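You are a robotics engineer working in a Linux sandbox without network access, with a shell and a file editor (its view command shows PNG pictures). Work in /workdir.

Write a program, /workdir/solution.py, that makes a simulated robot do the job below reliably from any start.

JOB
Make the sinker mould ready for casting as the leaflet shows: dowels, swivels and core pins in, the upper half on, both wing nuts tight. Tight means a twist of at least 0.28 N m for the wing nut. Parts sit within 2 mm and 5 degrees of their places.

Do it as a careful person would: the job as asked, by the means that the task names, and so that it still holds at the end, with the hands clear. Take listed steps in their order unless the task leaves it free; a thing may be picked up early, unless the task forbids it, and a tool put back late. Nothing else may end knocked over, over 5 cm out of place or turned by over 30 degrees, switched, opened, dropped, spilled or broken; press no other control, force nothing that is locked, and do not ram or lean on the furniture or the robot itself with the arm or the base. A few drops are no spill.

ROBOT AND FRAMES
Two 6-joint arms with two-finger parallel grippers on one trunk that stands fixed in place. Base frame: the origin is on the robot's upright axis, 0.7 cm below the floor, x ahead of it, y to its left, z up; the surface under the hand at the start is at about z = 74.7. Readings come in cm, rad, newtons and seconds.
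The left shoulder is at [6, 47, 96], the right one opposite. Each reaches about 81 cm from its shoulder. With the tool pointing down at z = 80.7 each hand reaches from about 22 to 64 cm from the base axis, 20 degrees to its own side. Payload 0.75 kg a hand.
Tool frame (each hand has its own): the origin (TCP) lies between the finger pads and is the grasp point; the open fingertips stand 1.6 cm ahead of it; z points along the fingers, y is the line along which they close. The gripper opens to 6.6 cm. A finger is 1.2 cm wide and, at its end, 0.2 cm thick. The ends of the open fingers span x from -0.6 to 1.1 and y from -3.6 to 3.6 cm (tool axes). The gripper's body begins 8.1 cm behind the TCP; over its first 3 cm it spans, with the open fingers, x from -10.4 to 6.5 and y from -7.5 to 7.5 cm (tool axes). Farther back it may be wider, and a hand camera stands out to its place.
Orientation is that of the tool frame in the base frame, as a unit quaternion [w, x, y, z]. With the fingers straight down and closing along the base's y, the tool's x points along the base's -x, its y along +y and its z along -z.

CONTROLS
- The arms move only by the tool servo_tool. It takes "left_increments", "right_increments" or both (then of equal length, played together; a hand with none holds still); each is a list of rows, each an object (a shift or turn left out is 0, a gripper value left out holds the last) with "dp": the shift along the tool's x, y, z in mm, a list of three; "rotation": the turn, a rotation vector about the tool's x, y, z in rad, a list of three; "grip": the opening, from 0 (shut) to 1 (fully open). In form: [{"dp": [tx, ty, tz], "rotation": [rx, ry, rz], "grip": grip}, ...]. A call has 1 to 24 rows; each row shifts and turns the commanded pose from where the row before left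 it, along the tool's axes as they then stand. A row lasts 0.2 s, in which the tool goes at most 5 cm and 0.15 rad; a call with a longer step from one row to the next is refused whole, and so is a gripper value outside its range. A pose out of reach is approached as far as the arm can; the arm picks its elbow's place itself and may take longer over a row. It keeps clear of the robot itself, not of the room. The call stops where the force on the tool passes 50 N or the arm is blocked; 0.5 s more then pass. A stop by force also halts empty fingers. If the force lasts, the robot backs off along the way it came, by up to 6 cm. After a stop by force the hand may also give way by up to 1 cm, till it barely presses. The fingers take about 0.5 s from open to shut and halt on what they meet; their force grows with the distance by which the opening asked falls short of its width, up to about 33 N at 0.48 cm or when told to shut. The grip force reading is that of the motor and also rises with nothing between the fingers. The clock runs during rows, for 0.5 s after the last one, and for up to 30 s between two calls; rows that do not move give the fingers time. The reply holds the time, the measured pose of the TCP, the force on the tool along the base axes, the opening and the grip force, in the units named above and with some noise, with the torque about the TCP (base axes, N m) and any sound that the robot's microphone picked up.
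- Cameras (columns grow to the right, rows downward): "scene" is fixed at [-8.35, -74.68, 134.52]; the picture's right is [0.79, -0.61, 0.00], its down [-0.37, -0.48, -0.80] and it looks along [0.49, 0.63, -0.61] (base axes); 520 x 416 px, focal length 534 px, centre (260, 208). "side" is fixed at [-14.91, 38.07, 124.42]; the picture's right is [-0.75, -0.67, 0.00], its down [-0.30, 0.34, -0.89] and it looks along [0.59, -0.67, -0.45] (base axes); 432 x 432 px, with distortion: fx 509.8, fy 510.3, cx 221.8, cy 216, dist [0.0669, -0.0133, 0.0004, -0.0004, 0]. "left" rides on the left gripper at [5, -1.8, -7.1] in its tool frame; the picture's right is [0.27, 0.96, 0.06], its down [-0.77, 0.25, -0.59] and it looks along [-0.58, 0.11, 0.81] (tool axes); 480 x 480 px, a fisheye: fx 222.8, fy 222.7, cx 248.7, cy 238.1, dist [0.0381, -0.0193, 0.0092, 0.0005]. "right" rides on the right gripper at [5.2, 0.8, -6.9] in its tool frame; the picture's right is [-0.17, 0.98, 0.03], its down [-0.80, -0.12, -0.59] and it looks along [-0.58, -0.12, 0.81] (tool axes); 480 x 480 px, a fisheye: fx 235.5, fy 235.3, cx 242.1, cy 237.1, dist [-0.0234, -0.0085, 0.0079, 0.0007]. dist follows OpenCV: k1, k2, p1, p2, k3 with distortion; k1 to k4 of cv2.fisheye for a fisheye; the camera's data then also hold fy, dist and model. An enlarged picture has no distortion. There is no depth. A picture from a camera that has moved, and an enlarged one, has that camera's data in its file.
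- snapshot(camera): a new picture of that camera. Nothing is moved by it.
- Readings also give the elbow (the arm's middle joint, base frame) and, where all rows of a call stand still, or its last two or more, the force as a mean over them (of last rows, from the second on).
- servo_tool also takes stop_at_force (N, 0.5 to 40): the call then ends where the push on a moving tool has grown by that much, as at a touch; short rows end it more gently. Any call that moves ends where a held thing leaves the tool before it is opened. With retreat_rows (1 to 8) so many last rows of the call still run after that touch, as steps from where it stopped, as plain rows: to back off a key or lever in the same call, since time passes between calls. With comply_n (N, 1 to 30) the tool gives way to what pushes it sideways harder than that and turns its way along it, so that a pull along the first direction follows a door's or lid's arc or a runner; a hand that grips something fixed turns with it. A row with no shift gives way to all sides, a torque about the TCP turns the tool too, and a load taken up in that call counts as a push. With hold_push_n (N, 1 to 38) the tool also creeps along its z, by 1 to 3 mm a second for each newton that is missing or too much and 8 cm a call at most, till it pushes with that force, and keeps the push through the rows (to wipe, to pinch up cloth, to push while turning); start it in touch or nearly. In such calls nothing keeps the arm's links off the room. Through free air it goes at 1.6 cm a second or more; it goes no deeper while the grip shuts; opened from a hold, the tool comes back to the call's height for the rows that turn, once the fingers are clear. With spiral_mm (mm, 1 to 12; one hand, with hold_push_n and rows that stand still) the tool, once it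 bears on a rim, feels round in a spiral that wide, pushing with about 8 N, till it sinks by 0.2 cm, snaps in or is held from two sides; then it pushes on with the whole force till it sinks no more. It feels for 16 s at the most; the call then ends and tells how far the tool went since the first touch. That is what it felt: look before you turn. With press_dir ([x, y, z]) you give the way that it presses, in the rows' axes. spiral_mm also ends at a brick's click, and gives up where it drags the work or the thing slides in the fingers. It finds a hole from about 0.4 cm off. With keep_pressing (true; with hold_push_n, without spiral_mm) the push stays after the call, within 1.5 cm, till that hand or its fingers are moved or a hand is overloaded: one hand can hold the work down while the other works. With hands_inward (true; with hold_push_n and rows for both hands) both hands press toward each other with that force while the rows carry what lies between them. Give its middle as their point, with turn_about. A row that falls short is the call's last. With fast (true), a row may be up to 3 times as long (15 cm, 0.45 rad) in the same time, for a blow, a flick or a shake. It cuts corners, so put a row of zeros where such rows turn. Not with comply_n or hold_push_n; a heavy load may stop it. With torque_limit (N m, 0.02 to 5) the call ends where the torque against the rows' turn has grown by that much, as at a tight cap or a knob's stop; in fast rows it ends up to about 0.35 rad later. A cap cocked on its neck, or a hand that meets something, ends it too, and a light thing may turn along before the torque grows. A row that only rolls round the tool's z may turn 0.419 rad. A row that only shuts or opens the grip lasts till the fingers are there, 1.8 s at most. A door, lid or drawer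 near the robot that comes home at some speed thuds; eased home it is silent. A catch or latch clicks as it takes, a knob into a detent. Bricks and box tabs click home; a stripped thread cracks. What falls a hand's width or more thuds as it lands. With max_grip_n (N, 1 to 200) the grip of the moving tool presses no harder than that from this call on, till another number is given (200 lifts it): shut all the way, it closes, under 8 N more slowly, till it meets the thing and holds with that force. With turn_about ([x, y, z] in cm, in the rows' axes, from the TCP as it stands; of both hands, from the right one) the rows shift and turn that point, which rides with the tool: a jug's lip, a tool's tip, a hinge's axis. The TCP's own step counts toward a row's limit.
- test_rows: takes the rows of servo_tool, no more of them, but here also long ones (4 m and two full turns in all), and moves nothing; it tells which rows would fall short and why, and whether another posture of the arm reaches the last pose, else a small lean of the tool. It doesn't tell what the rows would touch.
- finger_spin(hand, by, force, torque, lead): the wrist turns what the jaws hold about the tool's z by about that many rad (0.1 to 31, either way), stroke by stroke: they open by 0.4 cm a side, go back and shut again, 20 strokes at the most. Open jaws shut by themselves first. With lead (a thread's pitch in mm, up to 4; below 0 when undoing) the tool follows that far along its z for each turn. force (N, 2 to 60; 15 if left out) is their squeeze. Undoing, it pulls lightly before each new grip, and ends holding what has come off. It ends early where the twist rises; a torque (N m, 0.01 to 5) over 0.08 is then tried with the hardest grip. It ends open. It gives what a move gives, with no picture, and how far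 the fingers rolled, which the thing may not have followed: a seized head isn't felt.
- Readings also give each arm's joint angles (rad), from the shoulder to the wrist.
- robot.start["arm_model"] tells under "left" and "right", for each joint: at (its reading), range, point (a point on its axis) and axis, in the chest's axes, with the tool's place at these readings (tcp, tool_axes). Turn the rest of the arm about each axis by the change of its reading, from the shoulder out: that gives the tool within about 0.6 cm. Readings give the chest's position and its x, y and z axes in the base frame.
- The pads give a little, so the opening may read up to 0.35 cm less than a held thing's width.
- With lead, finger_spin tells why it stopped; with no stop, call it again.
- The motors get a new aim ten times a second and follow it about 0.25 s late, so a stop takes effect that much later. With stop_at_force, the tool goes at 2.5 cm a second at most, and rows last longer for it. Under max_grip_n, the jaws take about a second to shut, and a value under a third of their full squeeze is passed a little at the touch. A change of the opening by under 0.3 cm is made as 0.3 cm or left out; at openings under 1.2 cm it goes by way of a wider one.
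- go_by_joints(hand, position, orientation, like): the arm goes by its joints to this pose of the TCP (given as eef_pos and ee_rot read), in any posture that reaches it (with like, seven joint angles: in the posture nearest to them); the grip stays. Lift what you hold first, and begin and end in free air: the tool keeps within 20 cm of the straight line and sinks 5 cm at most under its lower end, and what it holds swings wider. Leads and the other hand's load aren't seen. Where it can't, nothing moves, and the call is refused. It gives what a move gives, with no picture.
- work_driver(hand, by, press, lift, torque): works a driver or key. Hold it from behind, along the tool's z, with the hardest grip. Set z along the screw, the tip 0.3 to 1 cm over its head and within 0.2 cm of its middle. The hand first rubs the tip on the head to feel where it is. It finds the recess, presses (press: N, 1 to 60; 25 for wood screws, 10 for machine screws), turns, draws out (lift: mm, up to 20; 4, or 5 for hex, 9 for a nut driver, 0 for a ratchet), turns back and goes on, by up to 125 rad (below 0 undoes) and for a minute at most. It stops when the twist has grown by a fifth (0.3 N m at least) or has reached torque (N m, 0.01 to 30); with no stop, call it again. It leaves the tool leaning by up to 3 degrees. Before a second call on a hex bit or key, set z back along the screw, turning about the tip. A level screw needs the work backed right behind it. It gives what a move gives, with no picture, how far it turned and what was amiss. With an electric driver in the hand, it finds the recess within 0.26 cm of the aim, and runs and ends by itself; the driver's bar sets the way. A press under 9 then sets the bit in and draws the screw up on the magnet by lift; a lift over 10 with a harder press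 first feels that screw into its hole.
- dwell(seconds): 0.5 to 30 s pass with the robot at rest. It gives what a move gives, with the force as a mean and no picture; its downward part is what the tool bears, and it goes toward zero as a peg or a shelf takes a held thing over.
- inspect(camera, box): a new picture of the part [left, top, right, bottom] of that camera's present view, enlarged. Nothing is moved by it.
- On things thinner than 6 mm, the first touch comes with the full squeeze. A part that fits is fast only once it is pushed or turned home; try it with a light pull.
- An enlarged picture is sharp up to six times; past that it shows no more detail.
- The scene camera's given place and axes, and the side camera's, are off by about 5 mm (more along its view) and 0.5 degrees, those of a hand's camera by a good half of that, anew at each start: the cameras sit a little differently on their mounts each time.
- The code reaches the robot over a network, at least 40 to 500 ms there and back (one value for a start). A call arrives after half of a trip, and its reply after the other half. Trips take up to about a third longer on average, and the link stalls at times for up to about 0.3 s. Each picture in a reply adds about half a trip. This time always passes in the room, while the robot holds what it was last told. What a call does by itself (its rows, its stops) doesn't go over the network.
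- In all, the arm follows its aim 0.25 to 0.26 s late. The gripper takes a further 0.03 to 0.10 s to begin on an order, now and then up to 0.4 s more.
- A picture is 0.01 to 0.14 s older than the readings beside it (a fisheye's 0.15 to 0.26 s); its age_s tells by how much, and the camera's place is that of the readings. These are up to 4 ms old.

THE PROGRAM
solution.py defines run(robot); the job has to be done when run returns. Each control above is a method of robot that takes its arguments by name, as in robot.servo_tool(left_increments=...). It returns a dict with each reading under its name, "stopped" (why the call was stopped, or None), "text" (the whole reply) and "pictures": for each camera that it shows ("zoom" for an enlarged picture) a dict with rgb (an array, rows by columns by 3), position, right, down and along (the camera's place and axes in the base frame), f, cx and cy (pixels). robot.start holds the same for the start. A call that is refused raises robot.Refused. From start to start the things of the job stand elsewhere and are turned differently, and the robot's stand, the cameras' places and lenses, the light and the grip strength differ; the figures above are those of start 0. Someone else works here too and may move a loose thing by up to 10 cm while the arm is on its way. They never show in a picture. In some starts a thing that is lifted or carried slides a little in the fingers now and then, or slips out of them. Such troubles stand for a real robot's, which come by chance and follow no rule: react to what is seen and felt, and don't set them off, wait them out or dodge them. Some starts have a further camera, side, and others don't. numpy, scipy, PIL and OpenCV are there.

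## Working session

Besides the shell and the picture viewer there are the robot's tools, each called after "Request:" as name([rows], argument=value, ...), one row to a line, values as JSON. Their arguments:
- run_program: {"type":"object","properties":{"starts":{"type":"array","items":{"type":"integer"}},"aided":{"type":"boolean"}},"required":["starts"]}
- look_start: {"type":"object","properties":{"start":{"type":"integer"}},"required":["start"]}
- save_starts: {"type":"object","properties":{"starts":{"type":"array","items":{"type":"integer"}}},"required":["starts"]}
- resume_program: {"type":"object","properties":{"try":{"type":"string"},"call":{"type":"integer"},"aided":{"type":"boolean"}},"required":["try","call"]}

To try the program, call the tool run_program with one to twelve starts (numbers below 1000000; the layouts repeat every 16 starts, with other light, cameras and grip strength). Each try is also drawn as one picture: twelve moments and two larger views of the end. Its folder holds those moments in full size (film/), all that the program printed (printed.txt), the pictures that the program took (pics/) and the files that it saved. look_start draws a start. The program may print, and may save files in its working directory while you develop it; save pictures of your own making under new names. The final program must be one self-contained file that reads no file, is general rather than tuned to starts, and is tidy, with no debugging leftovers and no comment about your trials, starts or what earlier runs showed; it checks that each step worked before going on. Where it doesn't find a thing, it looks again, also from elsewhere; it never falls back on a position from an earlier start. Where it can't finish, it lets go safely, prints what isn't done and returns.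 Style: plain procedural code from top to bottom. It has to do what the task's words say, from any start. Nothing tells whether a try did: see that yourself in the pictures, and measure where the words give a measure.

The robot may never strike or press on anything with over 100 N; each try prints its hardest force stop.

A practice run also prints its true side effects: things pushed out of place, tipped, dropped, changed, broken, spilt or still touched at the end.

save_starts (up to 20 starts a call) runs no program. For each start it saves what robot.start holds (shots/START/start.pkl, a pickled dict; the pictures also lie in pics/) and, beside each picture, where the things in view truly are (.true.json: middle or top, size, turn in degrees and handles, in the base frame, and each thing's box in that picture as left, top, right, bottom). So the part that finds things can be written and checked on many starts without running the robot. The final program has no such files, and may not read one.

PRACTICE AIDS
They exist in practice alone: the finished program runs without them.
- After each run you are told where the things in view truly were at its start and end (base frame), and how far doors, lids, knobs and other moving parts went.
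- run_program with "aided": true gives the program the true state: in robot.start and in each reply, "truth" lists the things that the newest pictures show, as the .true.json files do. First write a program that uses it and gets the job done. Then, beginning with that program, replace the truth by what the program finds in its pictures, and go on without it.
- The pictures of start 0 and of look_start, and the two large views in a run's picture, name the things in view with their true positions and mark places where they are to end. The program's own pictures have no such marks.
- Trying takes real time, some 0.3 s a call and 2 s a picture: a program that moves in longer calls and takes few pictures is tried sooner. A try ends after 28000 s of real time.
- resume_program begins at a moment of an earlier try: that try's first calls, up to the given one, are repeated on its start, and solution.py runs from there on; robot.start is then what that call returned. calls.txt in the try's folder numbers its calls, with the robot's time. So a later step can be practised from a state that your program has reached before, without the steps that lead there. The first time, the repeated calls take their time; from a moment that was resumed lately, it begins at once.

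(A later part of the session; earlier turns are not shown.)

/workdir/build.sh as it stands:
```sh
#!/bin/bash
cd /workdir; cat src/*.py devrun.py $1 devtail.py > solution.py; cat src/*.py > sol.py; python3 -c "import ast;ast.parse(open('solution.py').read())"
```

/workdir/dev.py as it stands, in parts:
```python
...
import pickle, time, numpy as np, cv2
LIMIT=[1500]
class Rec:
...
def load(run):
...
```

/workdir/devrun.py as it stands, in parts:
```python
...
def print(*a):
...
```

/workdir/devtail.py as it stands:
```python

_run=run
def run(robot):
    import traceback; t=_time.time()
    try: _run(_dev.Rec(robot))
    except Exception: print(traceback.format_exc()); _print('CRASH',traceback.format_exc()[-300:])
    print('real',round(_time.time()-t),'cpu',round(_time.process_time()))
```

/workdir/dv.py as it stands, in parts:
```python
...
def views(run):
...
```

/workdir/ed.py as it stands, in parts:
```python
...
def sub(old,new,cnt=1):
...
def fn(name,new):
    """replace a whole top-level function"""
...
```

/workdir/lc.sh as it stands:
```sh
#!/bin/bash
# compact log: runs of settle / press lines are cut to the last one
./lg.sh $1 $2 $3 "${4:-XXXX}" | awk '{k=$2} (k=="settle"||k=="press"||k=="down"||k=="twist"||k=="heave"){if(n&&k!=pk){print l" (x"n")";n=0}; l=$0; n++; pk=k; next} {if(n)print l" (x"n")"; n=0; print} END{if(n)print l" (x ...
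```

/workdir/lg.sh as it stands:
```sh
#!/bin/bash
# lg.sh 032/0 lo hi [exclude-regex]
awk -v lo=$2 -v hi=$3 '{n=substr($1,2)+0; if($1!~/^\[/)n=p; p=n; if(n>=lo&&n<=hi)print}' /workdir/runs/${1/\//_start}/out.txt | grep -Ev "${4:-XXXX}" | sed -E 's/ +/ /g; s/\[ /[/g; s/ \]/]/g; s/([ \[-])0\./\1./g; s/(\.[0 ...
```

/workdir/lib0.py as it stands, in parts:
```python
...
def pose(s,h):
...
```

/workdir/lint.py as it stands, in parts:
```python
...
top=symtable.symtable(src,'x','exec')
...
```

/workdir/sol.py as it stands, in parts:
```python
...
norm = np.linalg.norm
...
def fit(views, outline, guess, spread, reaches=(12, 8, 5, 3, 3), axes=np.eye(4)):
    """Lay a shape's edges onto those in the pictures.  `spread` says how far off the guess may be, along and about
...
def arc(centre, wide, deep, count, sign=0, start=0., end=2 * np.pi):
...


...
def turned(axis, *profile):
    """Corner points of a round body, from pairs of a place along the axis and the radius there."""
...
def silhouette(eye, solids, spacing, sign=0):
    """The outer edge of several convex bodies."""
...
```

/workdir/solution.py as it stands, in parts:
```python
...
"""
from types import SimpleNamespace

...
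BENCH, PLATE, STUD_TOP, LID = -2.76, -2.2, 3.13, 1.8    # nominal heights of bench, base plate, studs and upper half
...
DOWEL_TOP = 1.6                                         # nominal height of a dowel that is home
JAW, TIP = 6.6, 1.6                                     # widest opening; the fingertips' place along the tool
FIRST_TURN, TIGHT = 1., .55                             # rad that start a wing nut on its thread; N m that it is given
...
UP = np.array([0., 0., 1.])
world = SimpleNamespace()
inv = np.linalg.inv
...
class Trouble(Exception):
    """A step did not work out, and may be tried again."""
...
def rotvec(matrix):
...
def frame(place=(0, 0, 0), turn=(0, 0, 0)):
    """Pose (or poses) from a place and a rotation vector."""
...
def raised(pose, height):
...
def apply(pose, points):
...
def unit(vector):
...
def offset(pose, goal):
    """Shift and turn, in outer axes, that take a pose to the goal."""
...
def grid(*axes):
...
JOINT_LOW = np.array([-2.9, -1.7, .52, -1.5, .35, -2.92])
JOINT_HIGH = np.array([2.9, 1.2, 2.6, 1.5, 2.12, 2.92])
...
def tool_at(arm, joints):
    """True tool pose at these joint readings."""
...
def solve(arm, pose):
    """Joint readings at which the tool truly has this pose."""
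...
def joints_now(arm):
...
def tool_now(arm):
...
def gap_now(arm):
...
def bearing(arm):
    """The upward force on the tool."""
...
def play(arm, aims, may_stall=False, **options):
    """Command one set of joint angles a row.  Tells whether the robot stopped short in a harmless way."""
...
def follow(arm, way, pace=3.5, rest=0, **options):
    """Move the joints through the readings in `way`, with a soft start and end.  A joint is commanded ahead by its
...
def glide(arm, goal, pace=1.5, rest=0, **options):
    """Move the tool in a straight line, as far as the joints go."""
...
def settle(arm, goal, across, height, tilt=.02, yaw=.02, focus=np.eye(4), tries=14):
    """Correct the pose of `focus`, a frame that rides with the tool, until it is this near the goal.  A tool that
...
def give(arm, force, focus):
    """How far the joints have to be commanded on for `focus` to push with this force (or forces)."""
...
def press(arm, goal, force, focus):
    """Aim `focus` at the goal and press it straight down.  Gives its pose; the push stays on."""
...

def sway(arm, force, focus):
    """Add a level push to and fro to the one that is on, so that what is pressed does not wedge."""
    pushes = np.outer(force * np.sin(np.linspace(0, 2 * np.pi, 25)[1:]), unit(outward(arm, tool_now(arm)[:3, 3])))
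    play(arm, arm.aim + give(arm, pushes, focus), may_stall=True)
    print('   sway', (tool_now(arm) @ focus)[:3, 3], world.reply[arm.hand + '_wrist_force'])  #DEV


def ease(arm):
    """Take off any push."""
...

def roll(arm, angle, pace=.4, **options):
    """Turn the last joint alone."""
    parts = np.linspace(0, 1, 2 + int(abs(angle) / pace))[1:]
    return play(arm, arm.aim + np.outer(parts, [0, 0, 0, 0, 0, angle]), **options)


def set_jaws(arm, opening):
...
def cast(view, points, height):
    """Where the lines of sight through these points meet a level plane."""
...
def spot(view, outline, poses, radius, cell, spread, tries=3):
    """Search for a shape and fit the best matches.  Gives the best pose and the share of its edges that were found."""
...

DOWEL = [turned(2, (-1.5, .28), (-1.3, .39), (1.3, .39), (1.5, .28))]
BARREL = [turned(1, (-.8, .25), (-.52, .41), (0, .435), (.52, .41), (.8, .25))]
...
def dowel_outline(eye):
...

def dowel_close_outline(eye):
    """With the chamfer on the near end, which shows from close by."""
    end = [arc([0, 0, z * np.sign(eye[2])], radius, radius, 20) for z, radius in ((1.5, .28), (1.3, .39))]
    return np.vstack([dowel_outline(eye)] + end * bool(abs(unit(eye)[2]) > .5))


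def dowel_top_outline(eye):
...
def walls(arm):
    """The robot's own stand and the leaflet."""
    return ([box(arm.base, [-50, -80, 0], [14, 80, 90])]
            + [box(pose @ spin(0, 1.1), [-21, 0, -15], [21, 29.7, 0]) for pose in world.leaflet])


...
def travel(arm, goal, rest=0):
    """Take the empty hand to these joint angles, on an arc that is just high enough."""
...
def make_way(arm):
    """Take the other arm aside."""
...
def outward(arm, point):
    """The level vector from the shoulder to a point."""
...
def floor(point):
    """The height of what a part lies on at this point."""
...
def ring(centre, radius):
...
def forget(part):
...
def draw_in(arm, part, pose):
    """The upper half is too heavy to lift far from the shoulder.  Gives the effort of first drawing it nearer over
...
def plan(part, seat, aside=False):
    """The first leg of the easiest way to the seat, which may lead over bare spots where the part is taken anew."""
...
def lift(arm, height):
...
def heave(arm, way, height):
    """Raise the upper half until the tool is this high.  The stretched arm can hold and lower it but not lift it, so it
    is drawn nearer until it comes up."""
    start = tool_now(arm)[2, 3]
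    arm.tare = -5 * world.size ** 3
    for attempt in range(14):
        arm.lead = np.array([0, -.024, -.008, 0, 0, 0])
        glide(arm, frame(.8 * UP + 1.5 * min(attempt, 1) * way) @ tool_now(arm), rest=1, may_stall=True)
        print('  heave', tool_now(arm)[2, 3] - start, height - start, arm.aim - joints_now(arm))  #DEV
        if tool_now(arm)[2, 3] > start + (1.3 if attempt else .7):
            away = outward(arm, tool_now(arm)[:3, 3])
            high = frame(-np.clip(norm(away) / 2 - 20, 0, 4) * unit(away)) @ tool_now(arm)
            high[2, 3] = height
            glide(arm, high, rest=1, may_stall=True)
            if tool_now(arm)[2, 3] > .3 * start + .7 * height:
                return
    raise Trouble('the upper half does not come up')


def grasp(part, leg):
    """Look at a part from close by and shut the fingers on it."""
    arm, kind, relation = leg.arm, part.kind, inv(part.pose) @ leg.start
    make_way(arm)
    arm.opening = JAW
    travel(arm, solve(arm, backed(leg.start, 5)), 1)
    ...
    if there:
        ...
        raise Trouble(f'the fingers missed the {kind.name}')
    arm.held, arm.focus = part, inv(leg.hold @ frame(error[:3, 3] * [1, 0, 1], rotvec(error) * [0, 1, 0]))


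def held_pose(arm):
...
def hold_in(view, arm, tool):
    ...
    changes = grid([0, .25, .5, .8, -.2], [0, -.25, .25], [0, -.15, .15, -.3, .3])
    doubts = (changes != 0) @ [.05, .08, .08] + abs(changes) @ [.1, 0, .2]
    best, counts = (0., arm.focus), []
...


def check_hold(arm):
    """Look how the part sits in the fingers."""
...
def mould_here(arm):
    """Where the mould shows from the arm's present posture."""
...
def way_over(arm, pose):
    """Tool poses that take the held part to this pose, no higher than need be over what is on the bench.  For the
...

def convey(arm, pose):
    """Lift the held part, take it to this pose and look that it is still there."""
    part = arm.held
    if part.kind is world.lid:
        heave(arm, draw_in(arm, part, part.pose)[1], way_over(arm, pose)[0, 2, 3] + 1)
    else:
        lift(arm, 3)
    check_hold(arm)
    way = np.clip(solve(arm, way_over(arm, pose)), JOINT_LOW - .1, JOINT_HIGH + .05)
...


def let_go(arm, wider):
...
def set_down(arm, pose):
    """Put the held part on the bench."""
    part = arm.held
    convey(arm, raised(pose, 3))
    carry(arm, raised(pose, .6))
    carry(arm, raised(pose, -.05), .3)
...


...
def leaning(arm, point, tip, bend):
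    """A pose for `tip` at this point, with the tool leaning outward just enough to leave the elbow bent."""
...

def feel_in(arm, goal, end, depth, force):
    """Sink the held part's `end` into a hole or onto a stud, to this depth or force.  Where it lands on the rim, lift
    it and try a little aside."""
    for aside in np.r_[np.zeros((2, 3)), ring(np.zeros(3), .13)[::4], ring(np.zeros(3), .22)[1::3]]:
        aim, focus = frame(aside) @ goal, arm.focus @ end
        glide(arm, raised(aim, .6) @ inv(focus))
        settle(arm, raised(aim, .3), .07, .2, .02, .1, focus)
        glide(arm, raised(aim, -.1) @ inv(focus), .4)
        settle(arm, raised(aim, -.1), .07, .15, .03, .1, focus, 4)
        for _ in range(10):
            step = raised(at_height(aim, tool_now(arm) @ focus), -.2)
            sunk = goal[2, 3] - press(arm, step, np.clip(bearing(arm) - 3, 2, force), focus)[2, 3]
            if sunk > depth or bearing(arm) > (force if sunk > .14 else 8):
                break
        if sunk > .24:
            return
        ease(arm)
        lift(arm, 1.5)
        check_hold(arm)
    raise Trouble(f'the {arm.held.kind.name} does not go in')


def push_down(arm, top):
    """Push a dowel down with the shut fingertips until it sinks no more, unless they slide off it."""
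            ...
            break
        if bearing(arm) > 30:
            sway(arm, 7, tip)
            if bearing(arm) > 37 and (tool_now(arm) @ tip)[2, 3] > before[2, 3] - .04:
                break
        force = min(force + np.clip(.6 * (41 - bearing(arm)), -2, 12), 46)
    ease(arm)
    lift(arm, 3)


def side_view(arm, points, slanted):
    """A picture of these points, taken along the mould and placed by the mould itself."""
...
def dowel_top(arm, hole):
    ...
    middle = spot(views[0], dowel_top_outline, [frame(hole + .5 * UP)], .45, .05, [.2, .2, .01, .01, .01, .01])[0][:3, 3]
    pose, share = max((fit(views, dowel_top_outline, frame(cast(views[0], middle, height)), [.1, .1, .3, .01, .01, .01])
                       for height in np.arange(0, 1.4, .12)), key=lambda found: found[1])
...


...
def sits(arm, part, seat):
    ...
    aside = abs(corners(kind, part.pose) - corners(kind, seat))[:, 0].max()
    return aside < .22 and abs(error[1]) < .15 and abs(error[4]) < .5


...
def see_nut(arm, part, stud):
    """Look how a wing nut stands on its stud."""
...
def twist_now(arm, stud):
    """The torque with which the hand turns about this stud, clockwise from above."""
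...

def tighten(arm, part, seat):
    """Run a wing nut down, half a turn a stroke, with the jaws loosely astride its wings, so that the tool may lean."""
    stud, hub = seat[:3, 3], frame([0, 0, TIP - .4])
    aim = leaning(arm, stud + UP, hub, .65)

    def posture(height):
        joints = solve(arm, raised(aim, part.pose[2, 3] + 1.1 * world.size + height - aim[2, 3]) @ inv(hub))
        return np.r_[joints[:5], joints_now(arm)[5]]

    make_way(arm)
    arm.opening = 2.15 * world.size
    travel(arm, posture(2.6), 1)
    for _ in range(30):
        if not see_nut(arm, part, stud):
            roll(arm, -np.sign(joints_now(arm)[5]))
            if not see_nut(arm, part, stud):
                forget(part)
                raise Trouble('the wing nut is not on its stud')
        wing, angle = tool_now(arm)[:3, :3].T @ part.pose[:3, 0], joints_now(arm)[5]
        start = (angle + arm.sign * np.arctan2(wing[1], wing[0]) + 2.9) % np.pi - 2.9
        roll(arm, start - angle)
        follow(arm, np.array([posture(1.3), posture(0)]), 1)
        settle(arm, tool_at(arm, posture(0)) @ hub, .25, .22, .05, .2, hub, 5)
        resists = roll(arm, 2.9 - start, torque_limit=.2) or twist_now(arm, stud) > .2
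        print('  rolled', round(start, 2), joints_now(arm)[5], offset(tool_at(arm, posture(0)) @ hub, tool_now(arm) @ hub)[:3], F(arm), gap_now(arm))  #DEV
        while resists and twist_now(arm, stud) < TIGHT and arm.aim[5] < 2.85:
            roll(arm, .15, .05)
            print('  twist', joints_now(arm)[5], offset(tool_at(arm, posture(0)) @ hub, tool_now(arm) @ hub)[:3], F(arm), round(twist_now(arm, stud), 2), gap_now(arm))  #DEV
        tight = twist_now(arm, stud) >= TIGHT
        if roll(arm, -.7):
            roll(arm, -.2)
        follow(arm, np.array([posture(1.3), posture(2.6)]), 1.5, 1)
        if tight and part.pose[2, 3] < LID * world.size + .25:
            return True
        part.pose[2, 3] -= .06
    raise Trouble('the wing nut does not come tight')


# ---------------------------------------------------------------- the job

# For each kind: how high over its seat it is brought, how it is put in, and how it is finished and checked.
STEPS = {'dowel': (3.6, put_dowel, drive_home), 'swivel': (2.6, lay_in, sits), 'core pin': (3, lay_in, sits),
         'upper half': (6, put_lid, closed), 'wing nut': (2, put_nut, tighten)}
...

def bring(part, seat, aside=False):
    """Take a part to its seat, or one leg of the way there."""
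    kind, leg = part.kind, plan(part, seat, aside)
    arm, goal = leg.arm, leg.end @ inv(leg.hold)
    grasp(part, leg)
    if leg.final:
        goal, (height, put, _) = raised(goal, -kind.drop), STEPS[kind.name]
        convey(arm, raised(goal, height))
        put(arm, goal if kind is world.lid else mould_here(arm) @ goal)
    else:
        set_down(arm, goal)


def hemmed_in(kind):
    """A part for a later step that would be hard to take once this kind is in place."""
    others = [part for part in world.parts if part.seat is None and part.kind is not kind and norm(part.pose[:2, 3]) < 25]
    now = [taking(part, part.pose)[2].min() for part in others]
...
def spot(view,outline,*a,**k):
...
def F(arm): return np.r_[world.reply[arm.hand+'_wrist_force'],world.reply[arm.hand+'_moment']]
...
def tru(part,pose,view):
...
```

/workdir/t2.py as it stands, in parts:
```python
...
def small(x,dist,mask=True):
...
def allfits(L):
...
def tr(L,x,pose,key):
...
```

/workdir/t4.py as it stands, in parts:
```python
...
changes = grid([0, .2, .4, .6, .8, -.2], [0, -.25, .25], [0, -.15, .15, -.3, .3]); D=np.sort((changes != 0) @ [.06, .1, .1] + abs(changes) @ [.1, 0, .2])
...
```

View /workdir/tmp/a.png

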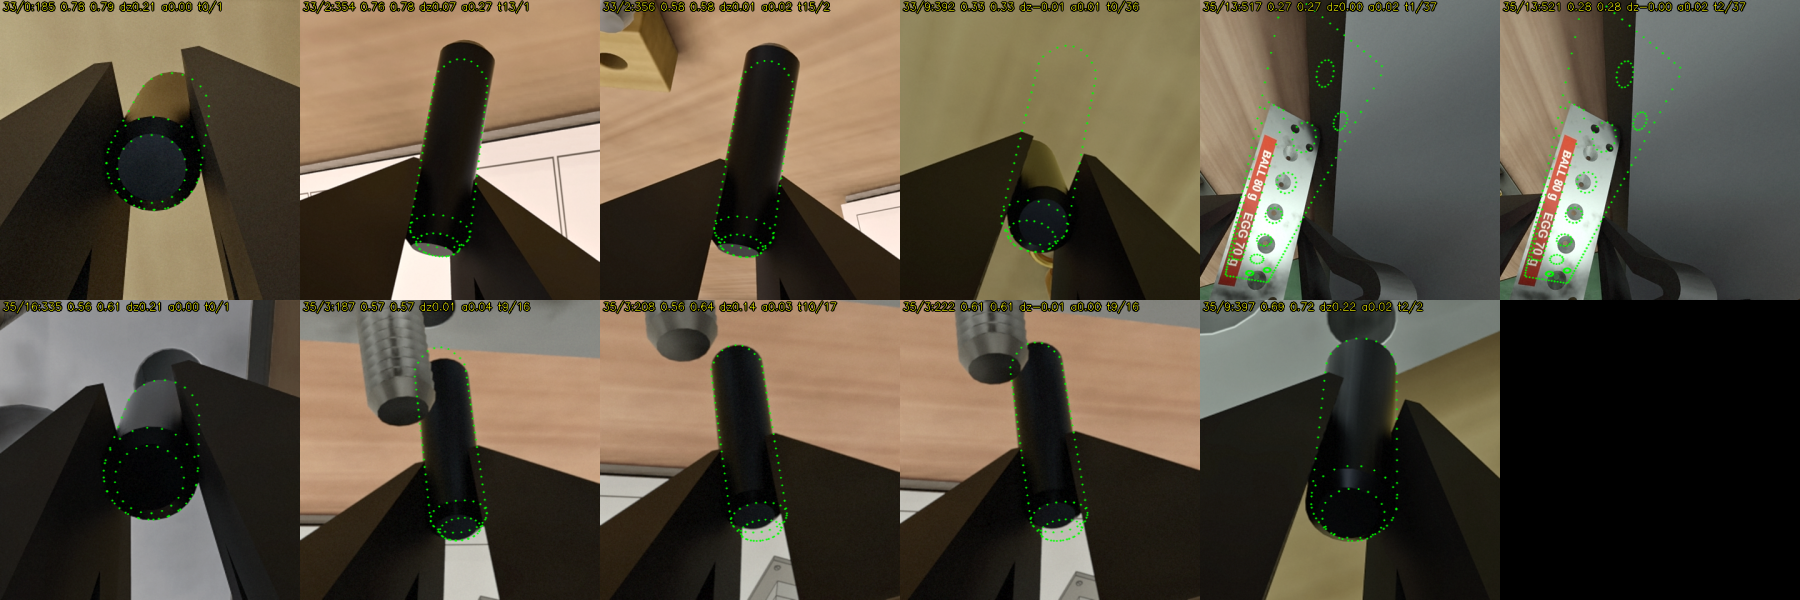

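```bash
cd /workdir && cat > t5.py <<'EOF'
from t2 import *
# radial misfit of the dowel's rings in close looks at a standing dowel (height known)
R=collections.defaultdict(list)
for run in sorted(glob.glob('runs/03[35]_start*')):
    L=dev.load(run); fits=allfits(L)
    for x in views(run):
        if x.by=='still_there' and x.n in fits and fits[x.n][0]['outline']=='dowel_outline' and fits[x.n][0]['share']>.6:
            P=fits[x.n][0]['pose']; d=norm(P[:3,3]-x.pose[:3,3])
            if d>14 or abs(P[2,2])<.7: continue
            v=small(x,d)
            for r in (.38,.39,.4,.41):
              for rf,ch in ((.26,.2),(.28,.2),(.3,.2),(.26,.25),(.28,.25),(.28,.15),(.24,.25)):
                body=[turned(2,(-1.5,rf),(-1.5+ch,r),(1.5-ch,r),(1.5,rf))]
                ol=lambda eye:np.vstack([silhouette(eye,body,.1),arc([0,0,1.5],rf,rf,20),arc([0,0,1.5-ch],r,r,20)])
                R[r,rf,ch].append(fit([v],ol,P,[1,1,.01,.01,.01,.01],(5,3,2,1.3))[1])
for k,v in sorted(R.items(),key=lambda k:-np.mean(k[1]))[:8]: print(k,len(v),np.mean(v).round(3))
EOF
python3 t5.py
```

```text
(0.4, 0.28, 0.15) 28 0.763
(0.39, 0.28, 0.15) 28 0.691
(0.4, 0.28, 0.2) 28 0.592
(0.39, 0.28, 0.2) 28 0.582
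(0.4, 0.26, 0.2) 28 0.578
(0.41, 0.28, 0.15) 28 0.561
(0.39, 0.28, 0.25) 28 0.558
(0.39, 0.3, 0.2) 28 0.543
```

```bash
cd /workdir && sed -i 's/for r in (.38,.39,.4,.41)/for r in (.395,.4,.405)/; s/for rf,ch in ((.26,.2).*/for rf,ch in [(a,b) for a in (.27,.28,.29) for b in (.1,.12,.15)]:/' t5.py && python3 t5.py | head -4
```

```text
(0.395, 0.28, 0.12) 28 0.837
(0.395, 0.27, 0.12) 28 0.803
(0.4, 0.28, 0.12) 28 0.789
(0.395, 0.28, 0.15) 28 0.778
```

```bash
cd /workdir && cat > e4.py <<'EOF'
from ed import *
sub("turned(2, (-1.5, .28), (-1.3, .39), (1.3, .39), (1.5, .28))","turned(2, (-1.5, .28), (-1.38, .395), (1.38, .395), (1.5, .28))")
fn('dowel_close_outline','''
def dowel_close_outline(eye):
    """With the chamfer on the near end, which shows from close by."""
    end = [arc([0, 0, z * np.sign(eye[2])], radius, radius, int(24 * abs(unit(eye)[2]))) for z, radius in ((1.5, .28), (1.38, .395))]
    return np.vstack([dowel_outline(eye)] + end)
''')
sub("doubts = (changes != 0) @ [.05, .08, .08] + abs(changes) @ [.1, 0, .2]","doubts = (changes != 0) @ [.05, .08, .08] + abs(changes) @ [.1, 0, .2] + .03 * (changes[:, 0] < 0)")
fn('feel_in','''
def feel_in(arm, goal, end, depth, force):
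    """Sink the held part's `end` into a hole or onto a stud, to this depth or force.  Where it lands on the rim, lift
    it and try a little aside."""
    for aside in np.r_[np.zeros((2, 3)), ring(np.zeros(3), .13)[::4], ring(np.zeros(3), .22)[1::3]]:
        aim, focus = frame(aside) @ goal, arm.focus @ end
        glide(arm, raised(aim, .6) @ inv(focus))
        settle(arm, raised(aim, .3), .07, .2, .02, .1, focus)
        glide(arm, raised(aim, -.1) @ inv(focus), .4)
        for height in (-.15, -.45):
            settle(arm, raised(aim, height), .07, .12, .03, .1, focus, 4)
        for push in range(4, force + 4, 3):
            sunk = goal[2, 3] - (tool_now(arm) @ focus)[2, 3]
            if sunk > depth or push > force or bearing(arm) > (force if sunk > .15 else 13):
                break
            press(arm, raised(aim, -sunk - .1), push, focus)
        if sunk > .24:
            return
        ease(arm)
        lift(arm, 2.2)
        check_hold(arm)
    raise Trouble(f'the {arm.held.kind.name} does not go in')
''')
sub("""            sway(arm, 7, tip)
            if bearing(arm) > 37 and (tool_now(arm) @ tip)[2, 3] > before[2, 3] - .04:
                break
        force = min(force + np.clip(.6 * (41 - bearing(arm)), -2, 12), 46)
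""","""            firm = bearing(arm) > 35
            if sway(arm, 7, tip) or firm and (tool_now(arm) @ tip)[2, 3] > before[2, 3] - .05:
                break
        force = min(force + np.clip(.5 * (38 - bearing(arm)), -2, 12 if force < 28 else 3), 46)
""")
fn('sway','''
def sway(arm, force, focus):
    """Add a level push to and fro to the one that is on, so that what is pressed does not wedge."""
    pushes = np.outer(force * np.sin(np.linspace(0, 2 * np.pi, 25)[1:]), unit(outward(arm, tool_now(arm)[:3, 3])))
    print('   sway', (tool_now(arm) @ focus)[:3, 3], world.reply[arm.hand + '_wrist_force'])  #DEV
    return play(arm, arm.aim + give(arm, pushes, focus), may_stall=True)
''')
sub("        if bearing(arm) > 30:\n","        if bearing(arm) > 27:\n")
fn('roll','''
def roll(arm, angle, pace=.4, **options):
    """Turn the tool about its z, with the last joint alone."""
    parts = np.linspace(0, 1, 2 + int(abs(angle) / pace))[1:]
    return play(arm, arm.aim + np.outer(parts, [0, 0, 0, 0, 0, arm.sign * angle]), **options)
''')
fn('tighten','''
def tighten(arm, part, seat):
    """Run a wing nut down, half a turn a stroke, with the jaws loosely astride its wings, so that the tool may lean.
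    Tells whether it came tight, rather than spinning on top of the thread."""
    stud, hub = seat[:3, 3], frame([0, 0, TIP - .4])
    aim = leaning(arm, stud + UP, hub, .65)

    def posture(height):
        joints = solve(arm, raised(aim, part.pose[2, 3] + 1.1 * world.size + height - aim[2, 3]) @ inv(hub))
        return np.r_[joints[:5], joints_now(arm)[5]]

    make_way(arm)
    arm.opening = 2.15 * world.size
    travel(arm, posture(2.6), 1)
    for stroke in range(30):
        if not see_nut(arm, part, stud):
            roll(arm, -np.sign(arm.sign * joints_now(arm)[5]))
            if not see_nut(arm, part, stud):
                forget(part)
                raise Trouble('the wing nut is not on its stud')
        if stroke > 6 and part.pose[2, 3] > stud[2] - .6:
            return False
        wing, angle = tool_now(arm)[:3, :3].T @ part.pose[:3, 0], arm.sign * joints_now(arm)[5]
        start = (angle + np.arctan2(wing[1], wing[0]) + 2.9) % np.pi - 2.9
        roll(arm, start - angle)
        follow(arm, np.array([posture(1.3), posture(0)]), 1)
        settle(arm, tool_at(arm, posture(0)) @ hub, .25, .22, .05, .2, hub, 5)
        resists = roll(arm, 2.9 - start, torque_limit=.2) or twist_now(arm, stud) > .2
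        print('  rolled', round(start, 2), joints_now(arm)[5], offset(tool_at(arm, posture(0)) @ hub, tool_now(arm) @ hub)[:3], F(arm), gap_now(arm))  #DEV
        while resists and twist_now(arm, stud) < TIGHT and arm.sign * arm.aim[5] < 2.85:
            roll(arm, .15, .05)
            print('  twist', joints_now(arm)[5], offset(tool_at(arm, posture(0)) @ hub, tool_now(arm) @ hub)[:3], F(arm), round(twist_now(arm, stud), 2), gap_now(arm))  #DEV
        tight = twist_now(arm, stud) >= TIGHT
        if roll(arm, -.7):
            roll(arm, -.2)
        follow(arm, np.array([posture(1.3), posture(2.6)]), 1.5, 1)
        if tight and part.pose[2, 3] < LID * world.size + .25:
            return True
        part.pose[2, 3] -= .06
    raise Trouble('the wing nut does not come tight')
''')
sub("frame(cast(views[0], middle, height)), [.1, .1, .3, .01, .01, .01])","frame(cast(views[0], middle, height)), [.1, .1, .3, .06, .06, .01])")
sub("[-50, -80, 0], [14, 80, 90]","[-50, -80, 0], [17.6, 80, 90]")
sub('''"""The robot's own stand and the leaflet."""''','''"""The robot's own stand, with the distance that it keeps from it, and the leaflet."""''')
sub("and abs(error[4]) < .5","and abs(error[4]) < .16")
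fn('convey','''
def convey(arm, pose):
    way = np.clip(solve(arm, way_over(arm, pose)), JOINT_LOW - .1, JOINT_HIGH + .05)
    print(' convey', tool_at(arm, way)[::3, 2, 3].round(1))  #DEV
    arm.aim, arm.lead = arm.aim - arm.lead, np.zeros(6)
    if follow(arm, way, 2, 1):
        raise Trouble(f'the {arm.held.kind.name} has met something')
''')
sub("""    convey(arm, raised(pose, 3))
""","")
sub('"""Put the held part on the bench."""','"""Lower the held part onto the bench."""')
sub("""    raise Trouble('the upper half does not come up')""","""    glide(arm, raised(tool_now(arm), start - tool_now(arm)[2, 3]), .5)
    raise Trouble('the upper half does not come up')""")
sub("""rotvec(error) * [0, 1, 0]))
""","""rotvec(error) * [0, 1, 0]))
    part.pose = tool @ inv(leg.hold)
""")
fn('bring','''
def bring(part, seat, aside=False):
    """Take a part to its seat, or one leg of the way there."""
    kind, leg = part.kind, plan(part, seat, aside)
    arm, goal = leg.arm, raised(leg.end @ inv(leg.hold), -kind.drop * leg.final)
    height, put, _ = STEPS[kind.name] if leg.final else (3, set_down, None)
    grasp(part, leg)
    if kind is world.lid:
        heave(arm, draw_in(arm, part, part.pose)[1], way_over(arm, raised(goal, height))[0, 2, 3] + 1)
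    else:
        lift(arm, 3)
    check_hold(arm)
    convey(arm, raised(goal, height))
    check_hold(arm)
    put(arm, mould_here(arm) @ goal if leg.final and kind is not world.lid else goal)
''')
fn('recover','''
def put_back(arm):
    """Put the held part down where it came from; or where it is, if it is nearly down or on the studs."""
    part, here = arm.held, held_pose(arm)[:3, 3]
    if here[2] < floor(here) + part.kind.rests[0][2, 3] + (STUD_TOP if part.kind is world.lid else 1.3):
        let_go(arm, 1)
    else:
        convey(arm, raised(part.pose, 3))
        set_down(arm, part.pose)


def recover():
    """After a mishap: take off any push, put back what is still held and get the hands clear."""
    for arm in world.arms:
        if arm.held and gap_now(arm) > .05:
            with suppress(Trouble):
                ease(arm)
                put_back(arm)
        if arm.held:
            arm.held.pose = held_pose(arm)
            forget(arm.held)
        arm.held, arm.tare = None, 0.
        if tool_now(arm)[2, 3] < 8:
            with suppress(Trouble):
                ease(arm)
                set_jaws(arm, gap_now(arm) + 1)
                lift(arm, 4)
''')
sub("from types import SimpleNamespace","from contextlib import suppress\nfrom types import SimpleNamespace")
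EOF
python3 e4.py; ./build.sh x0.py; python3 lint.py solution.py | grep -v "shadow\|unused local"; python3 t4.py
cat > t6.py <<'EOF'
from t2 import *
ims=[]
for run in sorted(glob.glob('runs/035_start*')):
    L=dev.load(run); fits=allfits(L); A=views(run); full={x.n:x for x in A if x.by=='side_view'}
    X=[x for x in A if x.by=='side' and x.n in fits and fits[x.n][0]['outline']=='dowel_top_outline']
    for a,b in zip(X[::2],X[1::2]):
        hole=np.array([7.3*np.sign(fits[a.n][0]['pose'][0,3]),1.9,0])*a.size; vs=[]
        for x in (a,b):
            v=small(full[x.n],norm(x.pose[:3,3]-hole-1.5*UP)); v.pose=x.pose; vs.append(v)
        middle,s0 = spot(vs[0], dowel_top_outline, [frame(hole + .5 * UP)], .45, .05, [.2, .2, .01, .01, .01, .01]); middle=middle[:3,3]
        pose, share = max((fit(vs, dowel_top_outline, frame(cast(vs[0], middle, height)), [.1, .1, .3, .06, .06, .01]) for height in np.arange(0, 1.4, .12)), key=lambda found: found[1])
        t=tr(L,full[b.n],pose,'dowel pin'); top=apply(pose,UP*1.5*a.size)
        print(run[5:],b.n,(top-hole).round(2),'%.2f %.2f'%(s0,share),'above home %.2f'%(top[2]-1.6*a.size),t and (t['centre'][2],t['tilt']))
EOF
python3 t6.py
```

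```text
unused ['rep', 'restore', 'truth0']
dowel_outline 91 [0.794 0.794] [0.633 0.639]
swivel_outline 42 [0.964 0.964] [0.833 0.849]
pin_ends_outline 32 [0.88 0.88] [0.402 0.422]
lid_outline 24 [0.951 0.951] [0.709 0.709]
nut_outline 17 [0.906 0.906] [0.856 0.856]
[0.364 1.005 1.831] 4
035_start13 169 [-0.   -0.02  2.59] 0.60 0.95 above home 1.05 (77.7, 1)
035_start13 202 [-0.09 -0.05  1.56] 1.00 0.95 above home 0.02 (76.7, 3)
035_start13 291 [ 0.03 -0.01  1.6 ] 0.95 0.97 above home 0.06 (76.7, 0)
035_start13 321 [ 0.01 -0.    1.58] 0.94 0.95 above home 0.04 (76.7, 0)
035_start16 271 [ 0.01 -0.11  2.28] 0.87 0.94 above home 0.77 (78.1, 2)
035_start16 304 [ 0.12 -0.1   1.56] 0.95 0.93 above home 0.06 (77.4, 4)
035_start16 355 [-0.06  0.01  2.22] 0.98 0.97 above home 0.71 (78.0, 2)
035_start16 385 [ 0.1  -0.11  1.54] 0.95 0.92 above home 0.04 (77.4, 4)
035_start3 401 [-0.03 -0.01  1.61] 0.97 0.97 above home 0.03 (76.4, 0)
035_start3 422 [0.04 0.03 1.59] 0.97 0.93 above home 0.02 (76.4, 0)
035_start3 633 [-0.07 -0.08  2.26] 0.95 0.92 above home 0.68 (77.1, 2)
035_start3 667 [ 0.08 -0.07  1.59] 0.73 0.93 above home 0.01 (76.4, 4)
035_start9 455 [-0.11 -0.05  2.22] 0.88 0.31 above home 0.68 (76.7, 4)
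035_start9 542 [-0.12 -0.1   2.17] 0.87 0.90 above home 0.62 (76.7, 4)
035_start9 566 [-0.04 -0.07  1.47] 0.94 0.92 above home -0.08 (76.0, 3)
035_start9 633 [ 0.32 -0.26  2.5 ] 0.84 0.51 above home 0.95 (77.0, 9)
035_start9 720 [ 0.37 -0.25  2.52] 0.75 0.34 above home 0.97 (77.0, 9)
```

```bash
cd /workdir && ./lg.sh 035/9 450 455; grep -h " mould " runs/035_*/out.txt | awk '{print $NF}' | sort -n | awk '{a[NR]=$1}END{print a[1],a[2],a[5],a[10],a[20],a[int(NR/2)],NR}'; cat > e5.py <<'EOF'
from ed import *
fn('dowel_top','''
def dowel_top(arm, hole, slants):
    """Look from above and from the side where the top of a dowel stands over its hole; None if none shows."""
    views, half = [side_view(arm, grid([-1, 1], [-1, 1], [0, 3]) + hole, slanted) for slanted in slants], 1.5 * world.size * UP
    first, _ = spot(views[0], dowel_top_outline, [frame(hole + .5 * UP)], .55, .05, [.2, .2, .01, .01, .01, .01])
    tops = [cast(views[0], apply(first, half), height) for height in np.arange(1.4, 3, .15)]
    pose, share = max((fit(views, dowel_top_outline, frame(top, np.cross(UP, unit(top - hole))) @ frame(-half),
                           [.1, .1, .3, .04, .04, .01]) for top in tops), key=lambda found: found[1])
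    print(' top', apply(pose, half) - hole, round(share, 2), (apply(pose, half)[2] - DOWEL_TOP * world.size).round(2), tru(SimpleNamespace(kind=world.dowel), pose, views[1]))  #DEV
    return apply(pose, half) if share > .45 else None
''')
fn('drive_home','''
def drive_home(arm, part, seat):
    """Push a dowel that stands in its hole until it is seen to be home."""
    for attempt in range(5):
        tops = (dowel_top(arm, seat[:3, 3], slants) for slants in ((.1, .8), (.25, .65), (0, .5)))
        top = next((top for top in tops if top is not None), None)
        if top is None:
            forget(part)
            break
        if attempt and top[2] < DOWEL_TOP * world.size + .08 + .02 * attempt:
            return True
        push_down(arm, top)
    raise Trouble('the dowel is not home')
''')
EOF
python3 e5.py; ./build.sh x0.py; python3 lint.py solution.py | grep -v "shadow\|unused local"; sed -i 's/LIMIT=\[1500\]/LIMIT=[1600]/' dev.py; sed -i 's/^    except Exception: print/    except SystemError: _print("CUT")\n    except Exception: print/' devtail.py; ./build.sh x0.py; ./lc.sh 035/16 590 630 "mould|convey|sits"
```

```text
[451] mould [.006 -.028 -.029 -.004 .001 .001] .95
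[454] mould [.088 .169 .006 .001 -.003 .004] .82
[455] top [.114 -.028 1.353] .23 1.4 ('T', [39.8, 17.8, 76.7], -79.0, 4)
[455] TROUBLE the dowel is not home
casting. 0.72 0.8 0.82 0.84 0.9 130
unused ['rep', 'restore', 'truth0']
[605] PLAN upper half right .0 final 5.27 [1.06 .63 1.68 -.01 .84 -.39] [.72 .82 1.19 -.01 1.14 -.81] [-.3 .]
[607] seen upper half [-3.057 -18.352 -2.596] [. . . . . .] .0
[607] TROUBLE the upper half is not where it was
[612] candidate upper half 1.0
[614] seen upper half [2.646 -21.832 -2.597] [.01 .009 -.001 -.004 .001 -.001] 1.0
[629] PLAN upper half right .0 final 5.27 [1.07 .48 1.98 . .7 -.44] [.72 .82 1.19 -.01 1.14 -.81] [-.3 .]
```

```bash
cd /workdir && cat > t7.py <<'EOF'
from t2 import *
for run in sorted(glob.glob('runs/035_start*')):
    L=dev.load(run); fits=allfits(L)
    for x in views(run):
        if x.by=='mould_here':
            v=small(x,30); ol=getattr(sol,fits[x.n][0]['outline']); R=[fit([v],ol,frame(g),[.15,.15,.1,.005,.005,.005],(8,5,3,2,2)) for g in ([0,0,0],[.15,0,0],[-.15,0,0],[0,.15,0],[0,-.15,0])]
            b=max(R,key=lambda r:r[1])
            if norm(b[0][:3,3]-R[0][0][:3,3])>.04 or norm(R[0][0][:3,3])>.15: print(run[5:],x.n,R[0][0][:3,3].round(2),round(R[0][1],2),b[0][:3,3].round(2),round(b[1],2),round(v.focal/norm(v.pose[:3,3])))
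EOF
python3 t7.py
```

```text
035_start13 487 [0.17 0.1  0.03] 0.84 [0.17 0.1  0.03] 0.85 24
035_start9 454 [0.09 0.17 0.01] 0.82 [0.09 0.17 0.  ] 0.82 23
035_start9 565 [0.11 0.09 0.04] 0.81 [0.11 0.09 0.04] 0.81 24
```

```bash
cd /workdir && ls && wc -l src/*.py solution.py && cat build.sh && ls runs | tail -8
```

```text
G.pkl
__pycache__
bak
build.sh
dev.py
devrun.py
devtail.py
dv.py
e1.py
e2.py
e3.py
e4.py
e5.py
ed.py
fits.pkl
fits2.pkl
fr.py
layouts.pkl
lc.sh
lg.sh
lib0.py
lint.py
mont.py
ov.sh
pics
plot.py
rough.pkl
runs
shots
show.py
slips.py
sol.py
solution.py
src
start0
t1.py
t10.py
t11.py
t12.py
t13.py
t14.py
t15.py
t16.py
t17.py
t2.py
t3.py
t4.py
t5.py
t6.py
t7.py
t8.py
t9.py
tmp
tplan.py
tq.py
vis0.py
x0.py
x1.py
x2.py
x3.py
x4.py
x5.py
x6.py
x7.py
    89 src/a_head.py
   217 src/b_arm.py
   164 src/c_see.py
   153 src/d_shapes.py
    70 src/e_room.py
   149 src/f_calib.py
    66 src/g_kinds.py
   125 src/h_survey.py
   142 src/i_plan.py
   166 src/j_hands.py
   243 src/k_put.py
   127 src/l_main.py
  1783 solution.py
  3494 total
#!/bin/bash
cd /workdir; cat src/*.py devrun.py $1 devtail.py > solution.py; cat src/*.py > sol.py; python3 -c "import ast;ast.parse(open('solution.py').read())"
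033_start2
033_start4
033_start5
033_start9
035_start13
035_start16
035_start3
035_start9
```

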